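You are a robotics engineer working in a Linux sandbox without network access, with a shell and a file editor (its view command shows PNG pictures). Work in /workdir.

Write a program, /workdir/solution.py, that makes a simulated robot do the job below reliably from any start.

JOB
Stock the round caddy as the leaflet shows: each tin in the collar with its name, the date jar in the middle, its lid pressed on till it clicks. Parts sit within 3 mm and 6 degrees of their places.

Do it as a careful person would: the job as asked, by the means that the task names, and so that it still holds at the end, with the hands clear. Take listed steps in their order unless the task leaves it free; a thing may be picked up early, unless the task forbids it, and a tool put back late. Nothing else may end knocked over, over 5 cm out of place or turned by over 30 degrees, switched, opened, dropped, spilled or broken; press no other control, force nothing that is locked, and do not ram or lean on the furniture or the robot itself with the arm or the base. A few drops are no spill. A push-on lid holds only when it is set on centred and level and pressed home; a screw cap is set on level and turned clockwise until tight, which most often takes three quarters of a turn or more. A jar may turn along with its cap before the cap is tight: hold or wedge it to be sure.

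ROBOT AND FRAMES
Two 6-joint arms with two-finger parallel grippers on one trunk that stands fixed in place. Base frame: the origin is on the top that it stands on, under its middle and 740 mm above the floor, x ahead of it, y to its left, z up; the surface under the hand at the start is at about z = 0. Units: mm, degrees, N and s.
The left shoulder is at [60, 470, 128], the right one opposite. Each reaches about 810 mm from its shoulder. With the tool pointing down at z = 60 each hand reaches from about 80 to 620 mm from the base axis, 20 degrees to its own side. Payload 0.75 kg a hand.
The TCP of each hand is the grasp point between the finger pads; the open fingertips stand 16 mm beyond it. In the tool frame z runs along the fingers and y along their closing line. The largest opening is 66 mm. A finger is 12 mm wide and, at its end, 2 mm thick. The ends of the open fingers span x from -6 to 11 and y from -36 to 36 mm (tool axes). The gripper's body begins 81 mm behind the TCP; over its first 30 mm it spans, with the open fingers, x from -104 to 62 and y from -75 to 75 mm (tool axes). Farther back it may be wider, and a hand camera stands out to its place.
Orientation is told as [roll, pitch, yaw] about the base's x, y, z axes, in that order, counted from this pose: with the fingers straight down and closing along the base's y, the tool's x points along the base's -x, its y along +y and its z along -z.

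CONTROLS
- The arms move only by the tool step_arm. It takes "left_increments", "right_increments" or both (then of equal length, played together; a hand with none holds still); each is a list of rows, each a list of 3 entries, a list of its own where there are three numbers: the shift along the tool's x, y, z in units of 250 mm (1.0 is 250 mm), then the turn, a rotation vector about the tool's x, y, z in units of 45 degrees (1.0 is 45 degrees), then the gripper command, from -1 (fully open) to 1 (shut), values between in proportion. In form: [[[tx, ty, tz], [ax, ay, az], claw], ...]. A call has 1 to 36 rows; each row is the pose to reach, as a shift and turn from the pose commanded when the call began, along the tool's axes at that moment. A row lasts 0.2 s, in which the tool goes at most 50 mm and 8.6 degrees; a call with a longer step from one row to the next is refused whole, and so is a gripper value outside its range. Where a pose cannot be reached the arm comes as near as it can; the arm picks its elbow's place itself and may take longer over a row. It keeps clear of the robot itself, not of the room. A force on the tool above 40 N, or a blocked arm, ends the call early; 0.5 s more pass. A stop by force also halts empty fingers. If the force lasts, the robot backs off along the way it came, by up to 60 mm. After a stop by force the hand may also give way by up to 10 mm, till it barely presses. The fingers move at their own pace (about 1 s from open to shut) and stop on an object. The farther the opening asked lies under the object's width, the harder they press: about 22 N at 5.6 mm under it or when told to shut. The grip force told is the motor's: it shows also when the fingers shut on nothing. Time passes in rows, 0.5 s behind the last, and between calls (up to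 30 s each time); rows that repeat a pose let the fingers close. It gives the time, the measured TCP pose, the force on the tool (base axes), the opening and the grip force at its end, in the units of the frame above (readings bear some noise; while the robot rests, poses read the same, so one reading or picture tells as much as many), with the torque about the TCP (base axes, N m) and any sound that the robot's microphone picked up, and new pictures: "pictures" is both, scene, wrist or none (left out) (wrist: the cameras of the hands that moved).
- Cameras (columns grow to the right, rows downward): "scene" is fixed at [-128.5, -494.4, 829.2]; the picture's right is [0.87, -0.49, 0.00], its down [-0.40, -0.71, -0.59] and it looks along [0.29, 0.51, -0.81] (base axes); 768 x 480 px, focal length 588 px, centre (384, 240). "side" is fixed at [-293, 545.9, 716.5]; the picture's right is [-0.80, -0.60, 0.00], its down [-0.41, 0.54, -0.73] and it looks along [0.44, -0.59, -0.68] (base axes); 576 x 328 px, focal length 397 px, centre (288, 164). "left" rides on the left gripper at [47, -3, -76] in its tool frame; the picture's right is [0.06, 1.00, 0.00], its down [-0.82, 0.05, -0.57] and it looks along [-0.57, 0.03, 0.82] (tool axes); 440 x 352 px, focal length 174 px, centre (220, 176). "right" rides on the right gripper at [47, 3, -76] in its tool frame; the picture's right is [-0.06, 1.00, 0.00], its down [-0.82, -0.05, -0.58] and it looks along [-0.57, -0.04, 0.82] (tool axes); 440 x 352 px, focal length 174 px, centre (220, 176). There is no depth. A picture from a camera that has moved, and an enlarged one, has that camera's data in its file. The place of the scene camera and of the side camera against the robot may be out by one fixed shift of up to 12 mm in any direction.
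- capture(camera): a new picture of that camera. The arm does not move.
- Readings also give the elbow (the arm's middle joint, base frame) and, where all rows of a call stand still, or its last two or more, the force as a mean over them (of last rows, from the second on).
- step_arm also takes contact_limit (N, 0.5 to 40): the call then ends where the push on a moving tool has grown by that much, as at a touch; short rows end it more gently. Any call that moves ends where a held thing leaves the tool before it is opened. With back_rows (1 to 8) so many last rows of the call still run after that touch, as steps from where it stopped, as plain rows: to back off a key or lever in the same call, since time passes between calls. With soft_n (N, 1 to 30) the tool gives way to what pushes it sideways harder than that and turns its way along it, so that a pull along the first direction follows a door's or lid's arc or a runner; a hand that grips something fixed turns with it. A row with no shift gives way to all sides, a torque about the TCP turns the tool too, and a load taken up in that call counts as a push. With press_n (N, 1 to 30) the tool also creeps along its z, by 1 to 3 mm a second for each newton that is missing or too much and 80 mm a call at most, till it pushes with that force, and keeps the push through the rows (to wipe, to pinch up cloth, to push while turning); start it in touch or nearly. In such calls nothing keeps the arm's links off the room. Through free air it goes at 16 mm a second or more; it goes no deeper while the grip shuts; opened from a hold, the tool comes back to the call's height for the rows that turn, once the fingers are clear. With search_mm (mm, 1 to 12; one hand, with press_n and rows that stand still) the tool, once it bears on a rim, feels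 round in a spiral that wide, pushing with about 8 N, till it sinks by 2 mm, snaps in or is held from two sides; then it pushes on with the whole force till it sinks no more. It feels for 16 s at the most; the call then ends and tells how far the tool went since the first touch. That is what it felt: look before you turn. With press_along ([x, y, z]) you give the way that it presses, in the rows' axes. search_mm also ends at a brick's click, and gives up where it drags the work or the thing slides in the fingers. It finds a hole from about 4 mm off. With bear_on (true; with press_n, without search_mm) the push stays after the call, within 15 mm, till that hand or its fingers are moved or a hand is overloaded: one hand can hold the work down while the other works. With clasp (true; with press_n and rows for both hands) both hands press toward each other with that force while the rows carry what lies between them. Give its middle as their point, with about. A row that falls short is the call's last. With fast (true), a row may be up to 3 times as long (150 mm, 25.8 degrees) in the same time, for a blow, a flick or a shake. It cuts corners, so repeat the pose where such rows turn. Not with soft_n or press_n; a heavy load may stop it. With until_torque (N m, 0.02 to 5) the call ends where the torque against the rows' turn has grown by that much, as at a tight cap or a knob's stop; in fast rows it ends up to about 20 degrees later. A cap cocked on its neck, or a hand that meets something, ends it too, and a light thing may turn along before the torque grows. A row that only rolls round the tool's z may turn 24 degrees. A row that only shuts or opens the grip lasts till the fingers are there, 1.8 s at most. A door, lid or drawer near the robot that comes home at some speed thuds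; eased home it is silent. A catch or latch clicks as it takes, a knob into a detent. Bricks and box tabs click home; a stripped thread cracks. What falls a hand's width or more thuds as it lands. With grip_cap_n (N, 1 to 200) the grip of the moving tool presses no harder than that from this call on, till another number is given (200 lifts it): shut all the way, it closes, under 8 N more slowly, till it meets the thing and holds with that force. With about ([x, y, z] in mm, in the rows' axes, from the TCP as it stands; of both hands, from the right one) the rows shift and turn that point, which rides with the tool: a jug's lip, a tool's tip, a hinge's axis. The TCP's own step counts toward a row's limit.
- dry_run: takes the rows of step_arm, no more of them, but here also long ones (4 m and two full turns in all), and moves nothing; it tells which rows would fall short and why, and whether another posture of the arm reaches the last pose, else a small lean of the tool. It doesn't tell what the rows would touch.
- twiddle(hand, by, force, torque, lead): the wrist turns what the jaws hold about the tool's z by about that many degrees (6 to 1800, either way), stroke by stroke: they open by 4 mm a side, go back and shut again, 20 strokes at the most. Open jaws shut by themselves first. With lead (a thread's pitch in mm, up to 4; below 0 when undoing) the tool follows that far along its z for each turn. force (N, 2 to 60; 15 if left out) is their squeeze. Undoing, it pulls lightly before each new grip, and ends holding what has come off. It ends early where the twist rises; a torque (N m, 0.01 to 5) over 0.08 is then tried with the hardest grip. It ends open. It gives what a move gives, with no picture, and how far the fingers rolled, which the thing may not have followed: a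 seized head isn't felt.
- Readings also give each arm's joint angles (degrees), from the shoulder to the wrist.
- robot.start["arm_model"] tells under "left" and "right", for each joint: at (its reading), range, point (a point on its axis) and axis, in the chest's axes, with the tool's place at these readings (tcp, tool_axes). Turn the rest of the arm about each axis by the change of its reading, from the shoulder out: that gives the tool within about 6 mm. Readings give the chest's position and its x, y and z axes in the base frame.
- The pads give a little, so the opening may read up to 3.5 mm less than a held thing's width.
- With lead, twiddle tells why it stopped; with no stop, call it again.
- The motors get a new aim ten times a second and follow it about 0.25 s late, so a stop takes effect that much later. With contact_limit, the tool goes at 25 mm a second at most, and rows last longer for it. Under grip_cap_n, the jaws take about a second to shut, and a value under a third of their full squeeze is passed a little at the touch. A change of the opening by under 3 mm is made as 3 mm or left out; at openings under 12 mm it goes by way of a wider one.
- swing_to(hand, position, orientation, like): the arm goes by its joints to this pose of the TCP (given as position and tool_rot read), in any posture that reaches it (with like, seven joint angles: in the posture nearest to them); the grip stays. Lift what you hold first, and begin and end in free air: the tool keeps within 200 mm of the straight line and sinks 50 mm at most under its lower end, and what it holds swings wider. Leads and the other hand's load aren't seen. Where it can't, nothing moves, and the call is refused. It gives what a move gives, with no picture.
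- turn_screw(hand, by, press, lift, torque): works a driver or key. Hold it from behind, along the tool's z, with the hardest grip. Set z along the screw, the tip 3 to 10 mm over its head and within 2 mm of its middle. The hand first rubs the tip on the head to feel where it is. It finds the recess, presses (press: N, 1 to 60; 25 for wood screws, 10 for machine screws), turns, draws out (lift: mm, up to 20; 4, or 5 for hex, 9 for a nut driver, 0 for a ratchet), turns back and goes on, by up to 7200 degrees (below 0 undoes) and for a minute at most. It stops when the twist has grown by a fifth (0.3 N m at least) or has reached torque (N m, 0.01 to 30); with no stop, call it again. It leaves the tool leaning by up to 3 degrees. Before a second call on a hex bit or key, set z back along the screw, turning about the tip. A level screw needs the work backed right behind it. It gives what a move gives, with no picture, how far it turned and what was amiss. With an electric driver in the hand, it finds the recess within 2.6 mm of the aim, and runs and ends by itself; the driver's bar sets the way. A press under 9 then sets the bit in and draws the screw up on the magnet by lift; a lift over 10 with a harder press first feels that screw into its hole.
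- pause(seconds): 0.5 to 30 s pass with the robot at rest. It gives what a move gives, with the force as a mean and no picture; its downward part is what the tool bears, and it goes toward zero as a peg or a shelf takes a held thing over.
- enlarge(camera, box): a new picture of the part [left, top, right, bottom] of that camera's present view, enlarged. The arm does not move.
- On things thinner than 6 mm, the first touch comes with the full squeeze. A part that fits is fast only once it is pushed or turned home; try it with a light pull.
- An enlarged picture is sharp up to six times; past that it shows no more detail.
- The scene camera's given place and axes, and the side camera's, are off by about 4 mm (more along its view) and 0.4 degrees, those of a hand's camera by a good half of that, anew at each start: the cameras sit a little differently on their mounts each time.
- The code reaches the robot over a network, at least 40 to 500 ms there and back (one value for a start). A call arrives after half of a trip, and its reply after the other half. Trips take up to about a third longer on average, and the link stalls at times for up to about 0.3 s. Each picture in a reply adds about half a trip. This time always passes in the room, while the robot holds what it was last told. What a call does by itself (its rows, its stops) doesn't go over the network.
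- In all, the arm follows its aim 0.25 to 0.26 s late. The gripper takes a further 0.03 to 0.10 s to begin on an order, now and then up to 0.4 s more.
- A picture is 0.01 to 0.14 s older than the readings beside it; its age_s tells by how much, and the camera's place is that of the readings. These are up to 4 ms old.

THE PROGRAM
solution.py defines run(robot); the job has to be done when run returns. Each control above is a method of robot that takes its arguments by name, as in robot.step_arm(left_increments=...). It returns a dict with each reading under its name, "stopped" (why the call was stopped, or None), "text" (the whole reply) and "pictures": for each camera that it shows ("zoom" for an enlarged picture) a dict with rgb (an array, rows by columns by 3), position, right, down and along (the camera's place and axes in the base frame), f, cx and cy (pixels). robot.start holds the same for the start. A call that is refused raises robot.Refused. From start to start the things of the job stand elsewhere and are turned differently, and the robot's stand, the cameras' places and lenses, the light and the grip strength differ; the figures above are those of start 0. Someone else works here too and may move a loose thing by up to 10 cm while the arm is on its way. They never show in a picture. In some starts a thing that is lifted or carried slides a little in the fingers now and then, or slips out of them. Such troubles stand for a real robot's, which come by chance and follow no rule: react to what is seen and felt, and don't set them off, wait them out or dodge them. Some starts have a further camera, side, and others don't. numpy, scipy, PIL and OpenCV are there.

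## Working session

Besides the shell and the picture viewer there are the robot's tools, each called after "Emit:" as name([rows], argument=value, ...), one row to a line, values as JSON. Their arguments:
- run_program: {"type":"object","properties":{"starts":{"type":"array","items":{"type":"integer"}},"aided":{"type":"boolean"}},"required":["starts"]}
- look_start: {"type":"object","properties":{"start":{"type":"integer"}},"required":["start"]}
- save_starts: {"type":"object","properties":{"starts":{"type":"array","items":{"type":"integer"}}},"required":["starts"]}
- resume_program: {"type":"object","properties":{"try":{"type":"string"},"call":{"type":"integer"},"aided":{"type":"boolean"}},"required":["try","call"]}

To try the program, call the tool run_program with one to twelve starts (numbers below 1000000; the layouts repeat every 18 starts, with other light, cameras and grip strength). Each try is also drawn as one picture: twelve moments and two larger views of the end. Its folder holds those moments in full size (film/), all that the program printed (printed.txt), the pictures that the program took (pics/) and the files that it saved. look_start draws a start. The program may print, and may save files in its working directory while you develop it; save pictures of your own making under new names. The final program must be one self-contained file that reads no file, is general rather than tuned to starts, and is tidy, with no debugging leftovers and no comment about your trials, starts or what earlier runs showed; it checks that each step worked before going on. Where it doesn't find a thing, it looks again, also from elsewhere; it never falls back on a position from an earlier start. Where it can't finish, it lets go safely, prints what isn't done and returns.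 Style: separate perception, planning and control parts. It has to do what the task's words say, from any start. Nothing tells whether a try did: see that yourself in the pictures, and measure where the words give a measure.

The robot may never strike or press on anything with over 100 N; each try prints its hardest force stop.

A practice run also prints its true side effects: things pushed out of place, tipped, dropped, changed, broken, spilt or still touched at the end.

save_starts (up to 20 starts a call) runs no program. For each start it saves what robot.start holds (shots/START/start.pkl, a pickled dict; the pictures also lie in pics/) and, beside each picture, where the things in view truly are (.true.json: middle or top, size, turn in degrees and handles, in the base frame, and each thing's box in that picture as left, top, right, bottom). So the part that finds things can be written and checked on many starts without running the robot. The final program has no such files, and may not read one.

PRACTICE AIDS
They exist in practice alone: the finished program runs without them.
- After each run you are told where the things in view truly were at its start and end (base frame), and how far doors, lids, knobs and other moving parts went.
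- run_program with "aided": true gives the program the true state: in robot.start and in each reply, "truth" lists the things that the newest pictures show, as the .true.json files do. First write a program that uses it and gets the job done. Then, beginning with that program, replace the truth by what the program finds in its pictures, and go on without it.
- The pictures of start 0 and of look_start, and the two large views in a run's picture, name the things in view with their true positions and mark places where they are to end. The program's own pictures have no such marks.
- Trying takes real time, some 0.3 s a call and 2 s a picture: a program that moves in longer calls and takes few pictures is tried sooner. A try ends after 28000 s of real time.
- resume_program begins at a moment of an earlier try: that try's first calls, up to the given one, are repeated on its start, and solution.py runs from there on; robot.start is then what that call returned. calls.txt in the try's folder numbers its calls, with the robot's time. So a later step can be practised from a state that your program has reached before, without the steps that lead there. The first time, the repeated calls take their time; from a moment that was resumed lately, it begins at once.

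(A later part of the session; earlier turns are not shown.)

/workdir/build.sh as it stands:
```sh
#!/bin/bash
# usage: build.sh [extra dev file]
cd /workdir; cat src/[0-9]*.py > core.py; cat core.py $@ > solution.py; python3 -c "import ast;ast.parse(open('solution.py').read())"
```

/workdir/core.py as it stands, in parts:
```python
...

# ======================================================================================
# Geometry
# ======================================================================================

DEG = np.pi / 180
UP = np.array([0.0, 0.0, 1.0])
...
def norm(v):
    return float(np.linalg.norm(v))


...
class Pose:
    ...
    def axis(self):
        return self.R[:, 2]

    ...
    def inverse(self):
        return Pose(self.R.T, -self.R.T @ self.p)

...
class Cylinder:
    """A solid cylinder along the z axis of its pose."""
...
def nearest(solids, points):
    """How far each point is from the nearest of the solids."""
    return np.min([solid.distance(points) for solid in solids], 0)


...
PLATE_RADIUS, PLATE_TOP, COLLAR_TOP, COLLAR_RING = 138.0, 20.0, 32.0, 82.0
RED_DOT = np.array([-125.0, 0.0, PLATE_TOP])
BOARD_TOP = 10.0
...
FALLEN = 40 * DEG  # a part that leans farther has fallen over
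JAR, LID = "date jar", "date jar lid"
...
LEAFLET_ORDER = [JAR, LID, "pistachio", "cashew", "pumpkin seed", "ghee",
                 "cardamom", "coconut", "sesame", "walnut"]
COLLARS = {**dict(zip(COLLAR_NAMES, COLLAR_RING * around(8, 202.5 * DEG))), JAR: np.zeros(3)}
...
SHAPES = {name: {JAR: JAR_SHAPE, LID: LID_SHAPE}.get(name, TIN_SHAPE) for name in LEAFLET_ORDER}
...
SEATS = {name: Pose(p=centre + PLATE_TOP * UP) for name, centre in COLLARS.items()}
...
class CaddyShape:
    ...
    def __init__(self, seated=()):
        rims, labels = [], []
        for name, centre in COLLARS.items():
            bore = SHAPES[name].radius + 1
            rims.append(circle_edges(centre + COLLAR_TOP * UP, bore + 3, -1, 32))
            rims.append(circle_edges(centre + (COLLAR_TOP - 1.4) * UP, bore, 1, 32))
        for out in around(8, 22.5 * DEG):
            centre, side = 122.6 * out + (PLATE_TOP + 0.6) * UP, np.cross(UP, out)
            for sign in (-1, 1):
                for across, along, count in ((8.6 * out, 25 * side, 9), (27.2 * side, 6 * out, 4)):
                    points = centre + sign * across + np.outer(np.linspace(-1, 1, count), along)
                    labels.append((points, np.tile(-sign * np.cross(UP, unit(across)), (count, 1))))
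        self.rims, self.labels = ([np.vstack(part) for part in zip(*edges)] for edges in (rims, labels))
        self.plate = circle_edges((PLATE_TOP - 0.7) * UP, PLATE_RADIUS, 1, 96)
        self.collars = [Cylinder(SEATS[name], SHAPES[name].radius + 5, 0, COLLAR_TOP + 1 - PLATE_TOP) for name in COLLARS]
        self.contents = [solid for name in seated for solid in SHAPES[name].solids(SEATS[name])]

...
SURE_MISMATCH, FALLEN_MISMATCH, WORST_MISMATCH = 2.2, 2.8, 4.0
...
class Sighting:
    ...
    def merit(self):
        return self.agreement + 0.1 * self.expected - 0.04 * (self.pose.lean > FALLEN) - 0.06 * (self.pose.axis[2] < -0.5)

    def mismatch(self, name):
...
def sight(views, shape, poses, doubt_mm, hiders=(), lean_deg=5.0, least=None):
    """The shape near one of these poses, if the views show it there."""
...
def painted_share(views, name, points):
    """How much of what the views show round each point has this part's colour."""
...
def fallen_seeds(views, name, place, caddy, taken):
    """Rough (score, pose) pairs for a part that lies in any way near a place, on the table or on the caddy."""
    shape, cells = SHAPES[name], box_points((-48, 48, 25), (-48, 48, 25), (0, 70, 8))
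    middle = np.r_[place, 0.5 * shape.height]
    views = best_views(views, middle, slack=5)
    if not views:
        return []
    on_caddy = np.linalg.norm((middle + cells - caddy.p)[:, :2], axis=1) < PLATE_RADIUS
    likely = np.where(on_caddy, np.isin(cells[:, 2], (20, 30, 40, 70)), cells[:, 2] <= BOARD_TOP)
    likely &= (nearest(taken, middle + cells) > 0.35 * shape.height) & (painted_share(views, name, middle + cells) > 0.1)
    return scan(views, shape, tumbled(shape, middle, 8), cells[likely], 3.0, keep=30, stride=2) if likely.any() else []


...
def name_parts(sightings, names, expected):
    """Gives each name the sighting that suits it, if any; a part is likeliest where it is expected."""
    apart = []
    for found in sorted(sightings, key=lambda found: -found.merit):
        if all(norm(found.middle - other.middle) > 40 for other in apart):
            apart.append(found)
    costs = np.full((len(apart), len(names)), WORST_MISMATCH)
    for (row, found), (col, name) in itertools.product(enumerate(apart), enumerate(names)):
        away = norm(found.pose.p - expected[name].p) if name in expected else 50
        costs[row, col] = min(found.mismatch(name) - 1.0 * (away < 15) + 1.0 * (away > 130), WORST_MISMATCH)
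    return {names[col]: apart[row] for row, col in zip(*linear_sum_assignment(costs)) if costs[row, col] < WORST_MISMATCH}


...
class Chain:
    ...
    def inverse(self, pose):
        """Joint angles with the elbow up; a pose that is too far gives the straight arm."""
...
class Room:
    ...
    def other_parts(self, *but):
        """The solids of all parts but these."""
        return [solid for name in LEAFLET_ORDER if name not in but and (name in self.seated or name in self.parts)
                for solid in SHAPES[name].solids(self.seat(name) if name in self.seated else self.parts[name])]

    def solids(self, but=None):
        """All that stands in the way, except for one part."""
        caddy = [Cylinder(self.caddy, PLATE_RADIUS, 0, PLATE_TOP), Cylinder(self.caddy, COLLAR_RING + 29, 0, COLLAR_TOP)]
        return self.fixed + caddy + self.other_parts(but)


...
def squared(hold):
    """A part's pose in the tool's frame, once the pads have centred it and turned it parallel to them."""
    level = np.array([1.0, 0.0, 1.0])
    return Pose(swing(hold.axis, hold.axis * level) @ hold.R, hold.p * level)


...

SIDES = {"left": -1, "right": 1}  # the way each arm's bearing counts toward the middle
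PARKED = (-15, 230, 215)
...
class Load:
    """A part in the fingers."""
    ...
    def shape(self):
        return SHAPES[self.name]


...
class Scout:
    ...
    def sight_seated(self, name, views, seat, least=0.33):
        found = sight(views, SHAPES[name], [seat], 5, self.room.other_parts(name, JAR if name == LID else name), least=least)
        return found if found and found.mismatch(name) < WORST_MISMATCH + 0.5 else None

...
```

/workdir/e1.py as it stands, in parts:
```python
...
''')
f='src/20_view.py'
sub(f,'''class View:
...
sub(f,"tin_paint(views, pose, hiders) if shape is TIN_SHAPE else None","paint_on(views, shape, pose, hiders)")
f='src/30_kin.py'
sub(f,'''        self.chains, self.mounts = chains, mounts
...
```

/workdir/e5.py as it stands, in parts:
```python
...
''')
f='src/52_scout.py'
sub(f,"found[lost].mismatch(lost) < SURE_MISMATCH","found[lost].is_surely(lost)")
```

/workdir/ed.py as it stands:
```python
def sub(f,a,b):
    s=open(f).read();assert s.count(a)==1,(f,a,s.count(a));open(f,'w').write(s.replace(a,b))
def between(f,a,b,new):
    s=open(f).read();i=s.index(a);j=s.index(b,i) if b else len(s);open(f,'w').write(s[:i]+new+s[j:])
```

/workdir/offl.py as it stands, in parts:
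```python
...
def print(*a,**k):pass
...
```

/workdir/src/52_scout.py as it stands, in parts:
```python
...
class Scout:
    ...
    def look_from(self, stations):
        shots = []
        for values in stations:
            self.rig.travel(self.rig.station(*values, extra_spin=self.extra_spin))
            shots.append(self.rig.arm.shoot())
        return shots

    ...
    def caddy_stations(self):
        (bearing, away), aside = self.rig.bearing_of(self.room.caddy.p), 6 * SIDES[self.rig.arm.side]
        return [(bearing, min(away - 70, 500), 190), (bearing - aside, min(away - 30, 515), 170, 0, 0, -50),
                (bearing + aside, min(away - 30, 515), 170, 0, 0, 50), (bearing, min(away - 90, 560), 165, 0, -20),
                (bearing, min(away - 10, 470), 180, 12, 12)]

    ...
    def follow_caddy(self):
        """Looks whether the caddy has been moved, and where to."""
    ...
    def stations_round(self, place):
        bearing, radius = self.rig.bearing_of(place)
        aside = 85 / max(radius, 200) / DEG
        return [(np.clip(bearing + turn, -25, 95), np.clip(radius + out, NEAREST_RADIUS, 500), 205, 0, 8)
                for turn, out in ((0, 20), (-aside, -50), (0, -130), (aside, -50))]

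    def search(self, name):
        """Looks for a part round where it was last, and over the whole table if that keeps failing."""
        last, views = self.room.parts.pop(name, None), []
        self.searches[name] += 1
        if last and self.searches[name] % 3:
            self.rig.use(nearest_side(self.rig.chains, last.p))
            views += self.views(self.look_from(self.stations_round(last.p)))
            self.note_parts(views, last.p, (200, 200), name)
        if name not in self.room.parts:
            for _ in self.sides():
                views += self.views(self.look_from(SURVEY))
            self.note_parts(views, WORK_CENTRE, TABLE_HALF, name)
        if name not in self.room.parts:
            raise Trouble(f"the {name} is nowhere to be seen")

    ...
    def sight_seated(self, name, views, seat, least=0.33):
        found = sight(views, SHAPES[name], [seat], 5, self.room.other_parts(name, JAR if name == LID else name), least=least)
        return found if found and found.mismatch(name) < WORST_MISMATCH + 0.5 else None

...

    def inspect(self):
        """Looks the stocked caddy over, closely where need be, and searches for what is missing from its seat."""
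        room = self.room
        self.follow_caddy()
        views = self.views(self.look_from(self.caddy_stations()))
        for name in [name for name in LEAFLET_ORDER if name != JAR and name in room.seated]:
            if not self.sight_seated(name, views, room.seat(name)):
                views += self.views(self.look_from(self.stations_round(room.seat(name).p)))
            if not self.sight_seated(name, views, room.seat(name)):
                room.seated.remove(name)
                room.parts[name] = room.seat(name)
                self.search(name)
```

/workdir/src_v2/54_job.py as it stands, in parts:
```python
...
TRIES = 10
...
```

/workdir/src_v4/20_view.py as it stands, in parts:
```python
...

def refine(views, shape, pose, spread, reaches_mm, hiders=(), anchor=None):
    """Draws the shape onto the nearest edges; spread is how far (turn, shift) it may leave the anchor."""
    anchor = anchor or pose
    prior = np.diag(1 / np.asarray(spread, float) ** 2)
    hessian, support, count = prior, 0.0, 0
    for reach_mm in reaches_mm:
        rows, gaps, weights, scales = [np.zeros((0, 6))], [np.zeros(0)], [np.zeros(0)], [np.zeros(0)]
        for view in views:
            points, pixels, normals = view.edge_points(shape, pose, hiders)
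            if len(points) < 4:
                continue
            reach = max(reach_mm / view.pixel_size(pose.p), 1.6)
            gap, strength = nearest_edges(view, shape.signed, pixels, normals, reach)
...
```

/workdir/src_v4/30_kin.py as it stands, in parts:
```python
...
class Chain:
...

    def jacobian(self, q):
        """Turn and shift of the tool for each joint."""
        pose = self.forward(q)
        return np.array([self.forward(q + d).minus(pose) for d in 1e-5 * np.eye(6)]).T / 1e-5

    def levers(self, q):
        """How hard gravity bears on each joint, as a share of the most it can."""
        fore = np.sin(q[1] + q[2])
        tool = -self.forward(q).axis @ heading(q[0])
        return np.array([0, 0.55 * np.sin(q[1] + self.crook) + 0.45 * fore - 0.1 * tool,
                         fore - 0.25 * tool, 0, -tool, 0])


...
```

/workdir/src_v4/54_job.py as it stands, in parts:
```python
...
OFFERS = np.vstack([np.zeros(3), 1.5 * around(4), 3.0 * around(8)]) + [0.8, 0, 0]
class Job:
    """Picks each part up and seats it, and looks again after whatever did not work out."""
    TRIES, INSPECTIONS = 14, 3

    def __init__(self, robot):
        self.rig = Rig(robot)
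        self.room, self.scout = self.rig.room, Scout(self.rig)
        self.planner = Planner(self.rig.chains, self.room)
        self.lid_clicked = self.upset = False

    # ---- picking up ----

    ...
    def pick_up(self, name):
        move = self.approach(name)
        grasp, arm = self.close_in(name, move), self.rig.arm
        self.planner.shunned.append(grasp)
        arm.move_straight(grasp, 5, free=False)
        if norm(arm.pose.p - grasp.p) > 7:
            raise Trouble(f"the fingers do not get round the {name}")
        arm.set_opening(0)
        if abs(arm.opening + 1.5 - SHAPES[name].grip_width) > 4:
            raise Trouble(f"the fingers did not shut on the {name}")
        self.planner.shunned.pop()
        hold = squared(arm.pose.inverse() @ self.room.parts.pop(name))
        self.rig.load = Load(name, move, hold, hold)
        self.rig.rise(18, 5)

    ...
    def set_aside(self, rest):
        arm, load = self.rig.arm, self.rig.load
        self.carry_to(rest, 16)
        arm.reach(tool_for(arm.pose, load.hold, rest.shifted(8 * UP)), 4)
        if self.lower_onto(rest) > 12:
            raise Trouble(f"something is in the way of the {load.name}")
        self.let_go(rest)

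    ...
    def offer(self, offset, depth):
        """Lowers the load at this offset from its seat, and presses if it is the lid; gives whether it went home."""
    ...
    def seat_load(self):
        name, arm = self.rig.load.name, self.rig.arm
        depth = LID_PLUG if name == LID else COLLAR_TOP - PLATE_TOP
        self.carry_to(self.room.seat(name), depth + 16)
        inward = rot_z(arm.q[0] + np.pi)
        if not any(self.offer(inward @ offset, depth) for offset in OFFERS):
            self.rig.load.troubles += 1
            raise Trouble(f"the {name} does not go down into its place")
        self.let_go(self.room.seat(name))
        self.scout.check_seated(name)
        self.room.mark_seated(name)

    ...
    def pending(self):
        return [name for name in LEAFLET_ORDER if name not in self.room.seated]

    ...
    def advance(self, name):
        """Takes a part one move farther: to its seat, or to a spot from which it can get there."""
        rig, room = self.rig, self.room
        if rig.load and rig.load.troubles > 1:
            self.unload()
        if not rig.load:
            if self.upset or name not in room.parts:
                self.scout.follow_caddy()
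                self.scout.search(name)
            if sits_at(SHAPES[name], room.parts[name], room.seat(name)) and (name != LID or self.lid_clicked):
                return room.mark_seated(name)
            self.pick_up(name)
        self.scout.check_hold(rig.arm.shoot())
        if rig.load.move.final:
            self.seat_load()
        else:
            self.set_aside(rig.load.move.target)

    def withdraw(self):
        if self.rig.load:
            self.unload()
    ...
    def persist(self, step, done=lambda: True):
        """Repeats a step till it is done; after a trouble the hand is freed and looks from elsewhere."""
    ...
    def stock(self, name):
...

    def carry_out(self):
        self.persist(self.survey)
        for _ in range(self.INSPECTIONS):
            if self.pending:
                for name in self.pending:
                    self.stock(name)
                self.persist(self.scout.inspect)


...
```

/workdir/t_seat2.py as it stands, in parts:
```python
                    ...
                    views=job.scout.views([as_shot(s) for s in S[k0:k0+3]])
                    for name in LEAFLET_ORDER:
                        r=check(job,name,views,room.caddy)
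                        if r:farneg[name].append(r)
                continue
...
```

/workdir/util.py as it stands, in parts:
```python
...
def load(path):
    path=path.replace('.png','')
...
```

View /workdir/v/leaf_m.png

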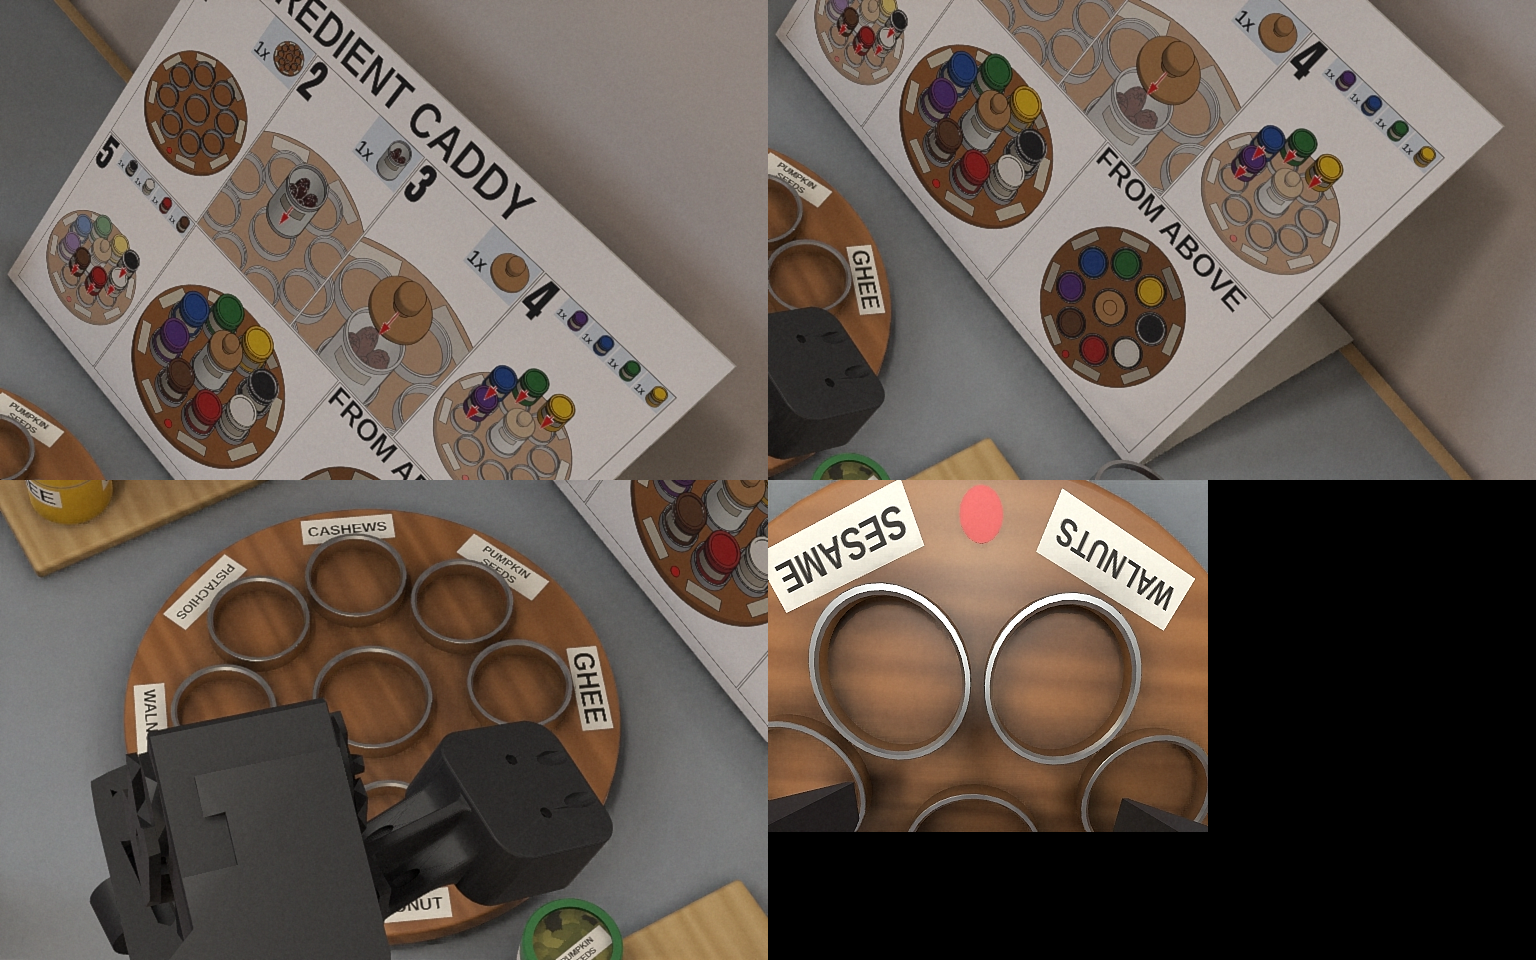

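```bash
cd /workdir; cp -r src src_v5; cat > e7.py <<'EOF'
from ed import *
S,J='src/52_scout.py','src/54_job.py'
sub(S,'''    def search(self, name):
        """Looks for a part round where it was last, and over the whole table if that keeps failing."""
        last, views = self.room.parts.pop(name, None), []
        self.searches[name] += 1
''','''    def search(self, name, last):
        """Looks for a part round its last pose, and over the whole table if there is none or that keeps failing."""
        views = []
        self.searches[name] += 1
''')
between(S,'    def inspect(self):',None,'''    def shows_seated(self, name, views):
        """Whether these views, or else some more from close by, show a part in its seat."""
        seat = self.room.seat(name)
        if not self.sight_seated(name, views, seat):
            views += self.views(self.look_from(self.stations_round(seat.p)))
        return bool(self.sight_seated(name, views, seat))

    def find_again(self, name):
        """Finds the caddy and a loose part anew."""
        self.follow_caddy()
        self.search(name, self.room.parts.pop(name, None))

    def inspect(self, *lost):
        """Looks the seated parts over, and searches for those that are missing and for the lost ones."""
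        room = self.room
        self.follow_caddy()
        views = self.views(self.look_from(self.caddy_stations()))
        last = {name: room.parts.pop(name, None) for name in lost}
        for name in reversed(LEAFLET_ORDER):
            under_lid = name == JAR and LID in room.seated
            if name in room.seated and not under_lid and not self.shows_seated(name, views):
                room.seated.remove(name)
                last[name] = room.seat(name)
        for name, pose in last.items():
            self.search(name, pose)
''')
sub(J,'''    TRIES, INSPECTIONS = 14, 3
''','''    TRIES, ROUNDS = 14, 2 * len(LEAFLET_ORDER)
''')
sub(J,'''        self.lid_clicked = self.upset = False
''','''        self.misfits = Counter()  # for each part, with how many grasps it has not gone into its seat
        self.lid_clicked = False
        self.upset = False        # whether the last step ended in a trouble
        self.unfinished = False   # whether a part was taken up and has not been seen to be put down
''')
sub(J,'''        hold = squared(arm.pose.inverse() @ self.room.parts.pop(name))
        self.rig.load = Load(name, move, hold, hold)
''','''        hold = squared(arm.pose.inverse() @ self.room.parts.pop(name))
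        self.rig.load, self.unfinished = Load(name, move, hold, hold), True
''')
sub(J,'''        if not any(self.offer(inward @ offset, depth) for offset in OFFERS):
            self.rig.load.troubles += 1
''','''        if not any(self.offer(inward @ offset, depth) for offset in OFFERS[:5 + 4 * self.misfits[name]]):
            self.misfits[name] += 1
            self.rig.load.troubles += 1
''')
sub(J,'''            if self.upset or name not in room.parts:
                self.scout.follow_caddy()
                self.scout.search(name)
''','''            if self.unfinished:
                self.scout.inspect(name)
            elif self.upset or name not in room.parts:
                self.scout.find_again(name)
            self.unfinished = False
''')
sub(J,'''            self.set_aside(rig.load.move.target)

''','''            self.set_aside(rig.load.move.target)
        self.unfinished = False

''')
sub(J,'''        for _ in range(self.INSPECTIONS):
            if self.pending:
                for name in self.pending:
                    self.stock(name)
                self.persist(self.scout.inspect)
''','''        for _ in range(self.ROUNDS):
            self.stock(self.pending[0])
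            if not self.pending:
                self.persist(self.scout.inspect)
            if not self.pending:
                return
''')
EOF
python3 e7.py; sed -n 125,215p src/54_job.py
```

```text
        arm = self.rig.arm
        seat = self.line_up(offset + (depth + 6) * UP)
        arm.sounds.clear()
        home = self.lower_onto(seat.shifted(offset)) < 6
        if home and self.rig.load.name == LID:
            arm.press()
            home = self.lid_clicked = arm.heard_snap
        if not home:
            arm.relax()
            self.rig.rise(seat.p[2] + depth + 6 - (arm.pose @ self.rig.load.hold).p[2], 4, free=False)
        return home

    def seat_load(self):
        name, arm = self.rig.load.name, self.rig.arm
        depth = LID_PLUG if name == LID else COLLAR_TOP - PLATE_TOP
        self.carry_to(self.room.seat(name), depth + 16)
        inward = rot_z(arm.q[0] + np.pi)
        if not any(self.offer(inward @ offset, depth) for offset in OFFERS[:5 + 4 * self.misfits[name]]):
            self.misfits[name] += 1
            self.rig.load.troubles += 1
            raise Trouble(f"the {name} does not go down into its place")
        self.let_go(self.room.seat(name))
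        self.scout.check_seated(name)
        self.room.mark_seated(name)

    # ---- the whole job ----

    @property
    def pending(self):
        return [name for name in LEAFLET_ORDER if name not in self.room.seated]

    def survey(self):
        self.rig.park_both()
        self.scout.get_bearings()

    def advance(self, name):
        """Takes a part one move farther: to its seat, or to a spot from which it can get there."""
        rig, room = self.rig, self.room
        if rig.load and rig.load.troubles > 1:
            self.unload()
        if not rig.load:
            if self.unfinished:
                self.scout.inspect(name)
            elif self.upset or name not in room.parts:
                self.scout.find_again(name)
            self.unfinished = False
            if sits_at(SHAPES[name], room.parts[name], room.seat(name)) and (name != LID or self.lid_clicked):
                return room.mark_seated(name)
            self.pick_up(name)
        self.scout.check_hold(rig.arm.shoot())
        if rig.load.move.final:
            self.seat_load()
        else:
            self.set_aside(rig.load.move.target)
        self.unfinished = False

    def withdraw(self):
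        if self.rig.load:
            self.unload()
        self.rig.park()

    def persist(self, step, done=lambda: True):
        """Repeats a step till it is done; after a trouble the hand is freed and looks from elsewhere."""
        for _ in range(self.TRIES):
            try:
                if self.upset:
                    self.rig.get_clear()
                    self.scout.change_viewpoints()
                step()
                self.upset = False
                if done():
                    return
            except Trouble as trouble:
                print(f"Looking again: {trouble}.")
                self.upset = True
        raise Trouble("trying again does not help")

    def stock(self, name):
        self.persist(lambda: self.advance(name), lambda: name in self.room.seated)

    def carry_out(self):
        self.persist(self.survey)
        for _ in range(self.ROUNDS):
            self.stock(self.pending[0])
            if not self.pending:
                self.persist(self.scout.inspect)
            if not self.pending:
                return


def run(robot):
```

```bash
cd /workdir; python3 - <<'EOF'
from ed import *
S='src/52_scout.py'
sub(S,'''        for name in reversed(LEAFLET_ORDER):
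            under_lid = name == JAR and LID in room.seated
            if name in room.seated and not under_lid and not self.shows_seated(name, views):
''','''        for name in LEAFLET_ORDER:
            if name in room.seated - {JAR} and not self.shows_seated(name, views):
''')
sub(S,'''        """Looks the seated parts over, and searches for those that are missing and for the lost ones."""
''','''        """Looks the seated tins and the lid over, and searches for those that are missing and for the lost parts."""
''')
EOF
grep -h "PRESS" runs/0[12]*/log.txt | python3 -c "
import sys,re,ast,numpy as np
out=[]
for l in sys.stdin:
    m=re.match(r'\s*PRESS (\[.*?\]) (\[.*\])',l)
    if not m: continue
    s=m.group(1);F=ast.literal_eval(m.group(2))
    out.append((('snap' in s or 'click' in s),len(F),round(max([np.linalg.norm(f) for f in F] or [0]))))
print(len(out),sorted(out,key=lambda o:o[2]))"
```

```text
148 [(True, 0, 0), (True, 0, 0), (True, 0, 0), (True, 0, 0), (True, 0, 0), (True, 0, 0), (True, 0, 0), (True, 0, 0), (False, 24, 10), (False, 24, 12), (False, 24, 13), (False, 24, 14), (False, 24, 14), (False, 24, 14), (False, 24, 14), (False, 24, 14), (False, 24, 14), (True, 4, 14), (False, 24, 15), (False, 24, 15), (False, 24, 16), (False, 24, 16), (False, 24, 16), (False, 24, 16), (False, 24, 16), (False, 24, 16), (False, 24, 16), (False, 24, 17), (False, 24, 17), (False, 24, 17), (False, 24, 17), (False, 24, 17), (False, 24, 17), (False, 24, 17), (False, 24, 18), (False, 24, 18), (False, 24, 18), (False, 24, 18), (False, 24, 18), (False, 24, 18), (False, 24, 18), (False, 24, 18), (False, 24, 18), (False, 24, 18), (False, 24, 18), (True, 6, 19), (True, 4, 19), (True, 3, 19), (False, 24, 19), (False, 24, 19), (False, 24, 19), (False, 24, 19), (False, 24, 19), (False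, 24, 19), (True, 3, 20), (True, 5, 20), (True, 4, 20), (True, 4, 20), (True, 6, 20), (False, 24, 20), (False, 24, 20), (False, 24, 20), (False, 24, 20), (False, 24, 20), (False, 24, 20), (False, 24, 20), (False, 24, 20), (False, 24, 20), (False, 24, 20), (False, 24, 20), (False, 24, 20), (False, 24, 20), (False, 24, 20), (False, 24, 20), (False, 24, 20), (True, 5, 21), (True, 7, 21), (True, 3, 21), (True, 4, 21), (True, 5, 21), (True, 6, 21), (True, 3, 21), (True, 4, 21), (False, 24, 21), (False, 24, 21), (False, 24, 21), (False, 24, 21), (False, 24, 21), (False, 24, 21), (False, 24, 21), (False, 24, 21), (False, 24, 21), (False, 24, 21), (True, 3, 21), (True, 8, 22), (True, 9, 22), (True, 1, 22), (True, 4, 22), (True, 4, 22), (True, 6, 22), (True, 5, 22), (True, 4, 22), (True, 4, 22), (True, 4, 22), (True, 4, 22), (True, 5, 22), (True, 5, 22), (False, 24, 22), (False, 24, 22), (False, 24, 22), (False, 24, 22), (False, 24, 22), (False, 24, 22), (False, 24, 22), (False, 24, 22), (False, 24, 22), (False, 24, 22), (False, 24, 22), (False, 24, 22), (True, 6, 23), (True, 6, 23), (True, 4, 23), (True, 7, 23), (True, 4, 23), (True, 4, 23), (False, 24, 23), (False, 24, 23), (False, 24, 23), (False, 24, 23), (False, 24, 23), (False, 24, 23), (True, 4, 23), (True, 9, 24), (True, 3, 24), (True, 3, 24), (True, 7, 24), (True, 4, 24), (False, 24, 24), (False, 24, 24), (True, 5, 24), (True, 13, 25), (True, 7, 25), (False, 24, 25), (False, 24, 25), (False, 24, 25), (True, 6, 25), (True, 3, 29), (True, 6, 31)]
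```

```bash
cd /workdir; grep -c "PRESS" runs/0[12]*/log.txt | grep -v ":[01]$"; echo; grep -h PRESS runs/02[1-9]*/log.txt | grep -E "snap|click" | cut -c1-260 | tail -30
```

```text
runs/029_start36/log.txt:91

   PRESS ['snap'] [[2.0, 2.0, 3.0], [5.0, 12.0, 7.0], [7.0, 17.0, 10.0], [6.0, 19.0, 12.0], [7.0, 17.0, 13.0], [5.0, 16.0, 15.0], [5.0, 14.0, 17.0]]
   PRESS ['snap'] []
   PRESS ['snap'] [[4.0, 9.0, 4.0], [5.0, 17.0, 12.0], [6.0, 14.0, 12.0]]
   PRESS ['snap'] []
   PRESS ['snap'] [[4.0, 9.0, 8.0], [6.0, 18.0, 11.0], [4.0, 9.0, 11.0], [6.0, 15.0, 14.0], [6.0, 15.0, 15.0], [5.0, 14.0, 16.0]]
   PRESS ['snap'] [[7.0, 14.0, 10.0], [8.0, 16.0, 13.0], [5.0, 12.0, 12.0], [8.0, 13.0, 15.0], [7.0, 11.0, 16.0]]
   PRESS ['snap'] [[7.0, 16.0, 7.0], [8.0, 14.0, 8.0], [10.0, 16.0, 13.0], [5.0, 10.0, 12.0], [9.0, 16.0, 15.0], [9.0, 15.0, 16.0], [6.0, 10.0, 16.0]]
   PRESS ['snap'] [[-2.0, -4.0, 3.0], [8.0, 14.0, 11.0], [6.0, 13.0, 12.0], [4.0, 10.0, 13.0]]
   PRESS ['snap'] [[8.0, 18.0, 10.0], [8.0, 17.0, 12.0], [8.0, 16.0, 14.0], [7.0, 11.0, 16.0]]
   PRESS ['snap'] [[3.0, 5.0, 8.0], [7.0, 16.0, 14.0], [6.0, 14.0, 15.0], [5.0, 15.0, 16.0]]
   PRESS ['snap'] [[7.0, 15.0, 11.0], [6.0, 14.0, 13.0], [7.0, 15.0, 12.0], [6.0, 11.0, 15.0]]
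   PRESS ['snap'] []
   PRESS ['snap'] [[11.0, 20.0, 9.0], [10.0, 18.0, 9.0], [9.0, 16.0, 12.0], [5.0, 12.0, 10.0], [8.0, 14.0, 12.0], [6.0, 12.0, 14.0], [5.0, 10.0, 14.0]]
   PRESS ['snap'] [[9.0, 16.0, 12.0], [7.0, 15.0, 14.0], [6.0, 13.0, 15.0], [6.0, 12.0, 18.0]]
   PRESS ['snap'] [[6.0, 19.0, 11.0], [4.0, 17.0, 13.0], [5.0, 16.0, 15.0], [3.0, 9.0, 15.0]]
   PRESS ['snap'] [[6.0, 12.0, 6.0], [8.0, 15.0, 11.0], [7.0, 12.0, 11.0], [8.0, 14.0, 12.0], [7.0, 11.0, 14.0], [5.0, 12.0, 15.0]]
   PRESS ['snap'] [[6.0, 12.0, 9.0], [9.0, 15.0, 13.0], [8.0, 14.0, 14.0], [8.0, 12.0, 17.0]]
   PRESS ['snap'] [[4.0, 8.0, 5.0], [7.0, 16.0, 11.0], [6.0, 15.0, 14.0], [2.0, 6.0, 11.0]]
   PRESS ['snap'] []
   PRESS ['snap'] [[9.0, 16.0, 11.0], [8.0, 16.0, 12.0], [9.0, 15.0, 14.0], [7.0, 12.0, 16.0]]
   PRESS ['snap'] [[5.0, 18.0, 12.0], [4.0, 16.0, 14.0], [4.0, 16.0, 15.0], [5.0, 16.0, 17.0]]
   PRESS ['snap'] [[9.0, 15.0, 9.0], [9.0, 16.0, 12.0], [9.0, 15.0, 13.0], [8.0, 14.0, 15.0], [7.0, 12.0, 16.0]]
   PRESS ['snap'] []
   PRESS ['snap'] [[5.0, 11.0, 6.0], [8.0, 17.0, 11.0], [8.0, 15.0, 13.0], [6.0, 13.0, 15.0], [6.0, 11.0, 16.0]]
   PRESS ['snap'] [[-1.0, -1.0, 3.0], [2.0, -5.0, 5.0], [2.0, -2.0, 11.0], [4.0, -5.0, 13.0]]
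   PRESS ['snap'] []
   PRESS ['snap'] [[11.0, 17.0, 11.0], [10.0, 19.0, 12.0], [8.0, 11.0, 12.0], [8.0, 15.0, 13.0], [8.0, 14.0, 14.0], [7.0, 12.0, 16.0]]
   PRESS ['snap'] [[2.0, 3.0, 2.0], [3.0, 7.0, 7.0], [8.0, 18.0, 13.0], [6.0, 14.0, 15.0], [4.0, 9.0, 15.0]]
   PRESS ['snap'] [[8.0, 17.0, 12.0], [7.0, 17.0, 13.0], [8.0, 16.0, 14.0], [6.0, 13.0, 16.0]]
   PRESS ['snap'] [[7.0, 13.0, 10.0], [6.0, 15.0, 14.0], [7.0, 12.0, 14.0]]
```

```bash
cd /workdir; grep -l Traceback runs/*/log.txt runs/*/printed.txt 2>/dev/null; for f in $(grep -l Traceback runs/0[12]*/log.txt); do echo $f; grep -A30 Traceback $f | grep -E "Error|line" | tail -3; done; ./build.sh; awk 'length>120{print FILENAME":"FNR": "length}' src/*.py; python3 -m pyflakes solution.py 2>&1 | head; python3 -m pycodestyle --max-line-length=120 solution.py 2>&1 | head -30
```

```text
runs/009_start18/log.txt
runs/010_start18/log.txt
runs/013_start18/log.txt
runs/014_start30/log.txt
runs/016_start18/log.txt
runs/017_start21/log.txt
runs/018_start20/log.txt
runs/018_start22/log.txt
runs/018_start23/log.txt
runs/018_start24/log.txt
runs/018_start29/log.txt
runs/019_start25/log.txt
runs/027_start18/log.txt
runs/010_start18/log.txt
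  File "solution.py", line 1525, in main
  File "solution.py", line 1474, in stock
  File "solution.py", line 1404, in pick_up
runs/013_start18/log.txt
  File "solution.py", line 1585, in _stock2
  File "solution.py", line 1501, in stock
  File "solution.py", line 1424, in pick_up
runs/014_start30/log.txt
  File "solution.py", line 1236, in send
  File "solution.py", line 1513, in g
  File "solution.py", line 1225, in play
runs/016_start18/log.txt
  File "solution.py", line 1236, in send
  File "solution.py", line 1513, in g
  File "solution.py", line 1225, in play
runs/017_start21/log.txt
  File "solution.py", line 1236, in send
  File "solution.py", line 1513, in g
  File "solution.py", line 1225, in play
runs/018_start20/log.txt
  File "solution.py", line 1748, in main
  File "solution.py", line 1730, in _stock2
  File "solution.py", line 1642, in stock
runs/018_start22/log.txt
  File "solution.py", line 1748, in main
  File "solution.py", line 1730, in _stock2
  File "solution.py", line 1642, in stock
runs/018_start23/log.txt
  File "solution.py", line 1748, in main
  File "solution.py", line 1730, in _stock2
  File "solution.py", line 1642, in stock
runs/018_start24/log.txt
  File "solution.py", line 1748, in main
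  File "solution.py", line 1730, in _stock2
  File "solution.py", line 1642, in stock
runs/018_start29/log.txt
  File "solution.py", line 1747, in main
  File "solution.py", line 1434, in get_bearings
  File "solution.py", line 1404, in locate_caddy
runs/019_start25/log.txt
  File "solution.py", line 1653, in g
  File "solution.py", line 1241, in play
  File "solution.py", line 1252, in call
runs/027_start18/log.txt
  File "solution.py", line 2122, in run
  File "solution.py", line 2245, in main
  File "solution.py", line 2053, in persist
src/10_things.py:122: 122
src/24_parts.py:151: 122
src/24_parts.py:252: 121
src/24_parts.py:293: 122
src/34_plan.py:44: 121
src/52_scout.py:186: 125
python3.13: No module named pyflakes
python3.13: No module named pycodestyle
```

```bash
cd /workdir; python3 - <<'EOF'
from ed import *
sub('src/10_things.py','''        self.collars = [Cylinder(SEATS[name], SHAPES[name].radius + 5, 0, COLLAR_TOP + 1 - PLATE_TOP) for name in COLLARS]
''','''        self.collars = [Cylinder(SEATS[name], SHAPES[name].radius + 5, 0, COLLAR_DEPTH + 1) for name in COLLARS]
''')
sub('src/10_things.py','''RED_DOT = np''','''COLLAR_DEPTH = COLLAR_TOP - PLATE_TOP
RED_DOT = np''')
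sub('src/54_job.py','else COLLAR_TOP - PLATE_TOP','else COLLAR_DEPTH')
sub('src/24_parts.py','''        return self.agreement + 0.1 * self.expected - 0.04 * (self.pose.lean > FALLEN) - 0.06 * (self.pose.axis[2] < -0.5)
''','''        fallen, upside_down = self.pose.lean > FALLEN, self.pose.lean > 120 * DEG
        return self.agreement + 0.1 * self.expected - 0.04 * fallen - 0.06 * upside_down
''')
sub('src/24_parts.py','''    likely &= (nearest(taken, middle + cells) > 0.35 * shape.height) & (painted_share(views, name, middle + cells) > 0.1)
''','''    likely &= nearest(taken, middle + cells) > 0.35 * shape.height
    likely &= painted_share(views, name, middle + cells) > 0.1
''')
sub('src/24_parts.py','''    return {names[col]: apart[row] for row, col in zip(*linear_sum_assignment(costs)) if costs[row, col] < WORST_MISMATCH}
''','''    pairs = zip(*linear_sum_assignment(costs))
    return {names[col]: apart[row] for row, col in pairs if costs[row, col] < WORST_MISMATCH}
''')
sub('src/34_plan.py','''        caddy = [Cylinder(self.caddy, PLATE_RADIUS, 0, PLATE_TOP), Cylinder(self.caddy, COLLAR_RING + 29, 0, COLLAR_TOP)]
        return self.fixed + caddy + self.other_parts(but)
''','''        plate = Cylinder(self.caddy, PLATE_RADIUS, 0, PLATE_TOP)
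        collars = Cylinder(self.caddy, COLLAR_RING + 29, 0, COLLAR_TOP)
        return self.fixed + [plate, collars] + self.other_parts(but)
''')
sub('src/52_scout.py','''        found = sight(views, SHAPES[name], [seat], 5, self.room.other_parts(name, JAR if name == LID else name), least=least)
''','''        hiders = self.room.other_parts(name, JAR if name == LID else name)
        found = sight(views, SHAPES[name], [seat], 5, hiders, least=least)
''')
sub('src/50_rig.py','''SIDES = {''','''# ======================================================================================
# Control: both arms
# ======================================================================================

SIDES = {''')
import glob
files=sorted(glob.glob('src/[0-9]*.py'))
for k,f in enumerate(files):
    s=open(f).read().strip('\n')+'\n'
    open(f,'w').write(('\n\n' if k else '')+s)
EOF
./build.sh; awk 'length>120{print FILENAME":"FNR": "length}' src/*.py
cat > lint.py <<'EOF'
import ast,re,collections
s=open('core.py').read();t=ast.parse(s)
names=collections.Counter(re.findall(r'[A-Za-z_][A-Za-z_0-9]*',s))
for n in ast.walk(t):
    if isinstance(n,(ast.FunctionDef,ast.ClassDef)) and names[n.name]<2 and not n.name.startswith('__'):print('unused def',n.name)
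    if isinstance(n,ast.FunctionDef):
        used={x.id for x in ast.walk(n) if isinstance(x,ast.Name) and isinstance(x.ctx,ast.Load)}
        for a in n.args.args:
            if a.arg not in used and a.arg!='self':print('unused arg',n.name,a.arg)
        for x in ast.walk(n):
            if isinstance(x,ast.Name) and isinstance(x.ctx,ast.Store) and x.id not in used and x.id!='_':print('unused local',n.name,x.id)
    if isinstance(n,ast.Name) and isinstance(n.ctx,ast.Store) and n.id.isupper() and names[n.id]<2:print('unused const',n.id)
    if isinstance(n,ast.Attribute) and isinstance(n.ctx,ast.Store) and names[n.attr]<2:print('unused attr',n.attr)
    if isinstance(n,ast.alias) and names[(n.asname or n.name).split('.')[-1]]<2:print('unused import',n.name)
# default args never overridden
calls=collections.defaultdict(list)
for n in ast.walk(t):
    if isinstance(n,ast.Call):
        f=n.func.attr if isinstance(n.func,ast.Attribute) else getattr(n.func,'id',None);calls[f].append(n)
for n in ast.walk(t):
    if isinstance(n,ast.FunctionDef) and not n.name.startswith('__'):
        args=[a.arg for a in n.args.args if a.arg!='self']
        for k in range(len(args)-len(n.args.defaults),len(args)):
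            if not any(len(c.args)>k or any(isinstance(a,ast.Starred) for a in c.args) or any(w.arg==args[k] for w in c.keywords) for c in calls[n.name]):print('default never overridden',n.name,args[k])
print('triple blank',len(re.findall(r'\n\n\n\n',s)),'lines',s.count('\n'))
EOF
python3 lint.py
```

```text
unused arg edges eye
unused arg edges eye
unused def jacobian
default never overridden refine anchor
default never overridden low_course step
default never overridden roomiest_step length
default never overridden plan_route margin
default never overridden plan_route step_mm
default never overridden press most_n
default never overridden press step_mm
triple blank 0 lines 2142
```

```bash
cd /workdir; python3 - <<'EOF'
from ed import *
between('src/30_kin.py','    def jacobian(self, q):','    def levers(self, q):','')
sub('src/20_view.py','''def refine(views, shape, pose, spread, reaches_mm, hiders=(), anchor=None):
    """Draws the shape onto the nearest edges; spread is how far (turn, shift) it may leave the anchor."""
    anchor = anchor or pose
    prior = np.diag(1 / np.asarray(spread, float) ** 2)
''','''def refine(views, shape, pose, leeway, reaches_mm, hiders=()):
    """Draws the shape onto the nearest edges; leeway is how far (turn, shift) it may leave the given pose."""
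    anchor, prior = pose, np.diag(1 / np.asarray(leeway, float) ** 2)
''')
EOF
./build.sh; python3 lint.py; python3 -c "import solution"; grep -n "spread=" solution.py
```

```text
unused arg edges eye
unused arg edges eye
default never overridden low_course step
default never overridden roomiest_step length
default never overridden plan_route margin
default never overridden plan_route step_mm
default never overridden press most_n
default never overridden press step_mm
triple blank 0 lines 2136
```

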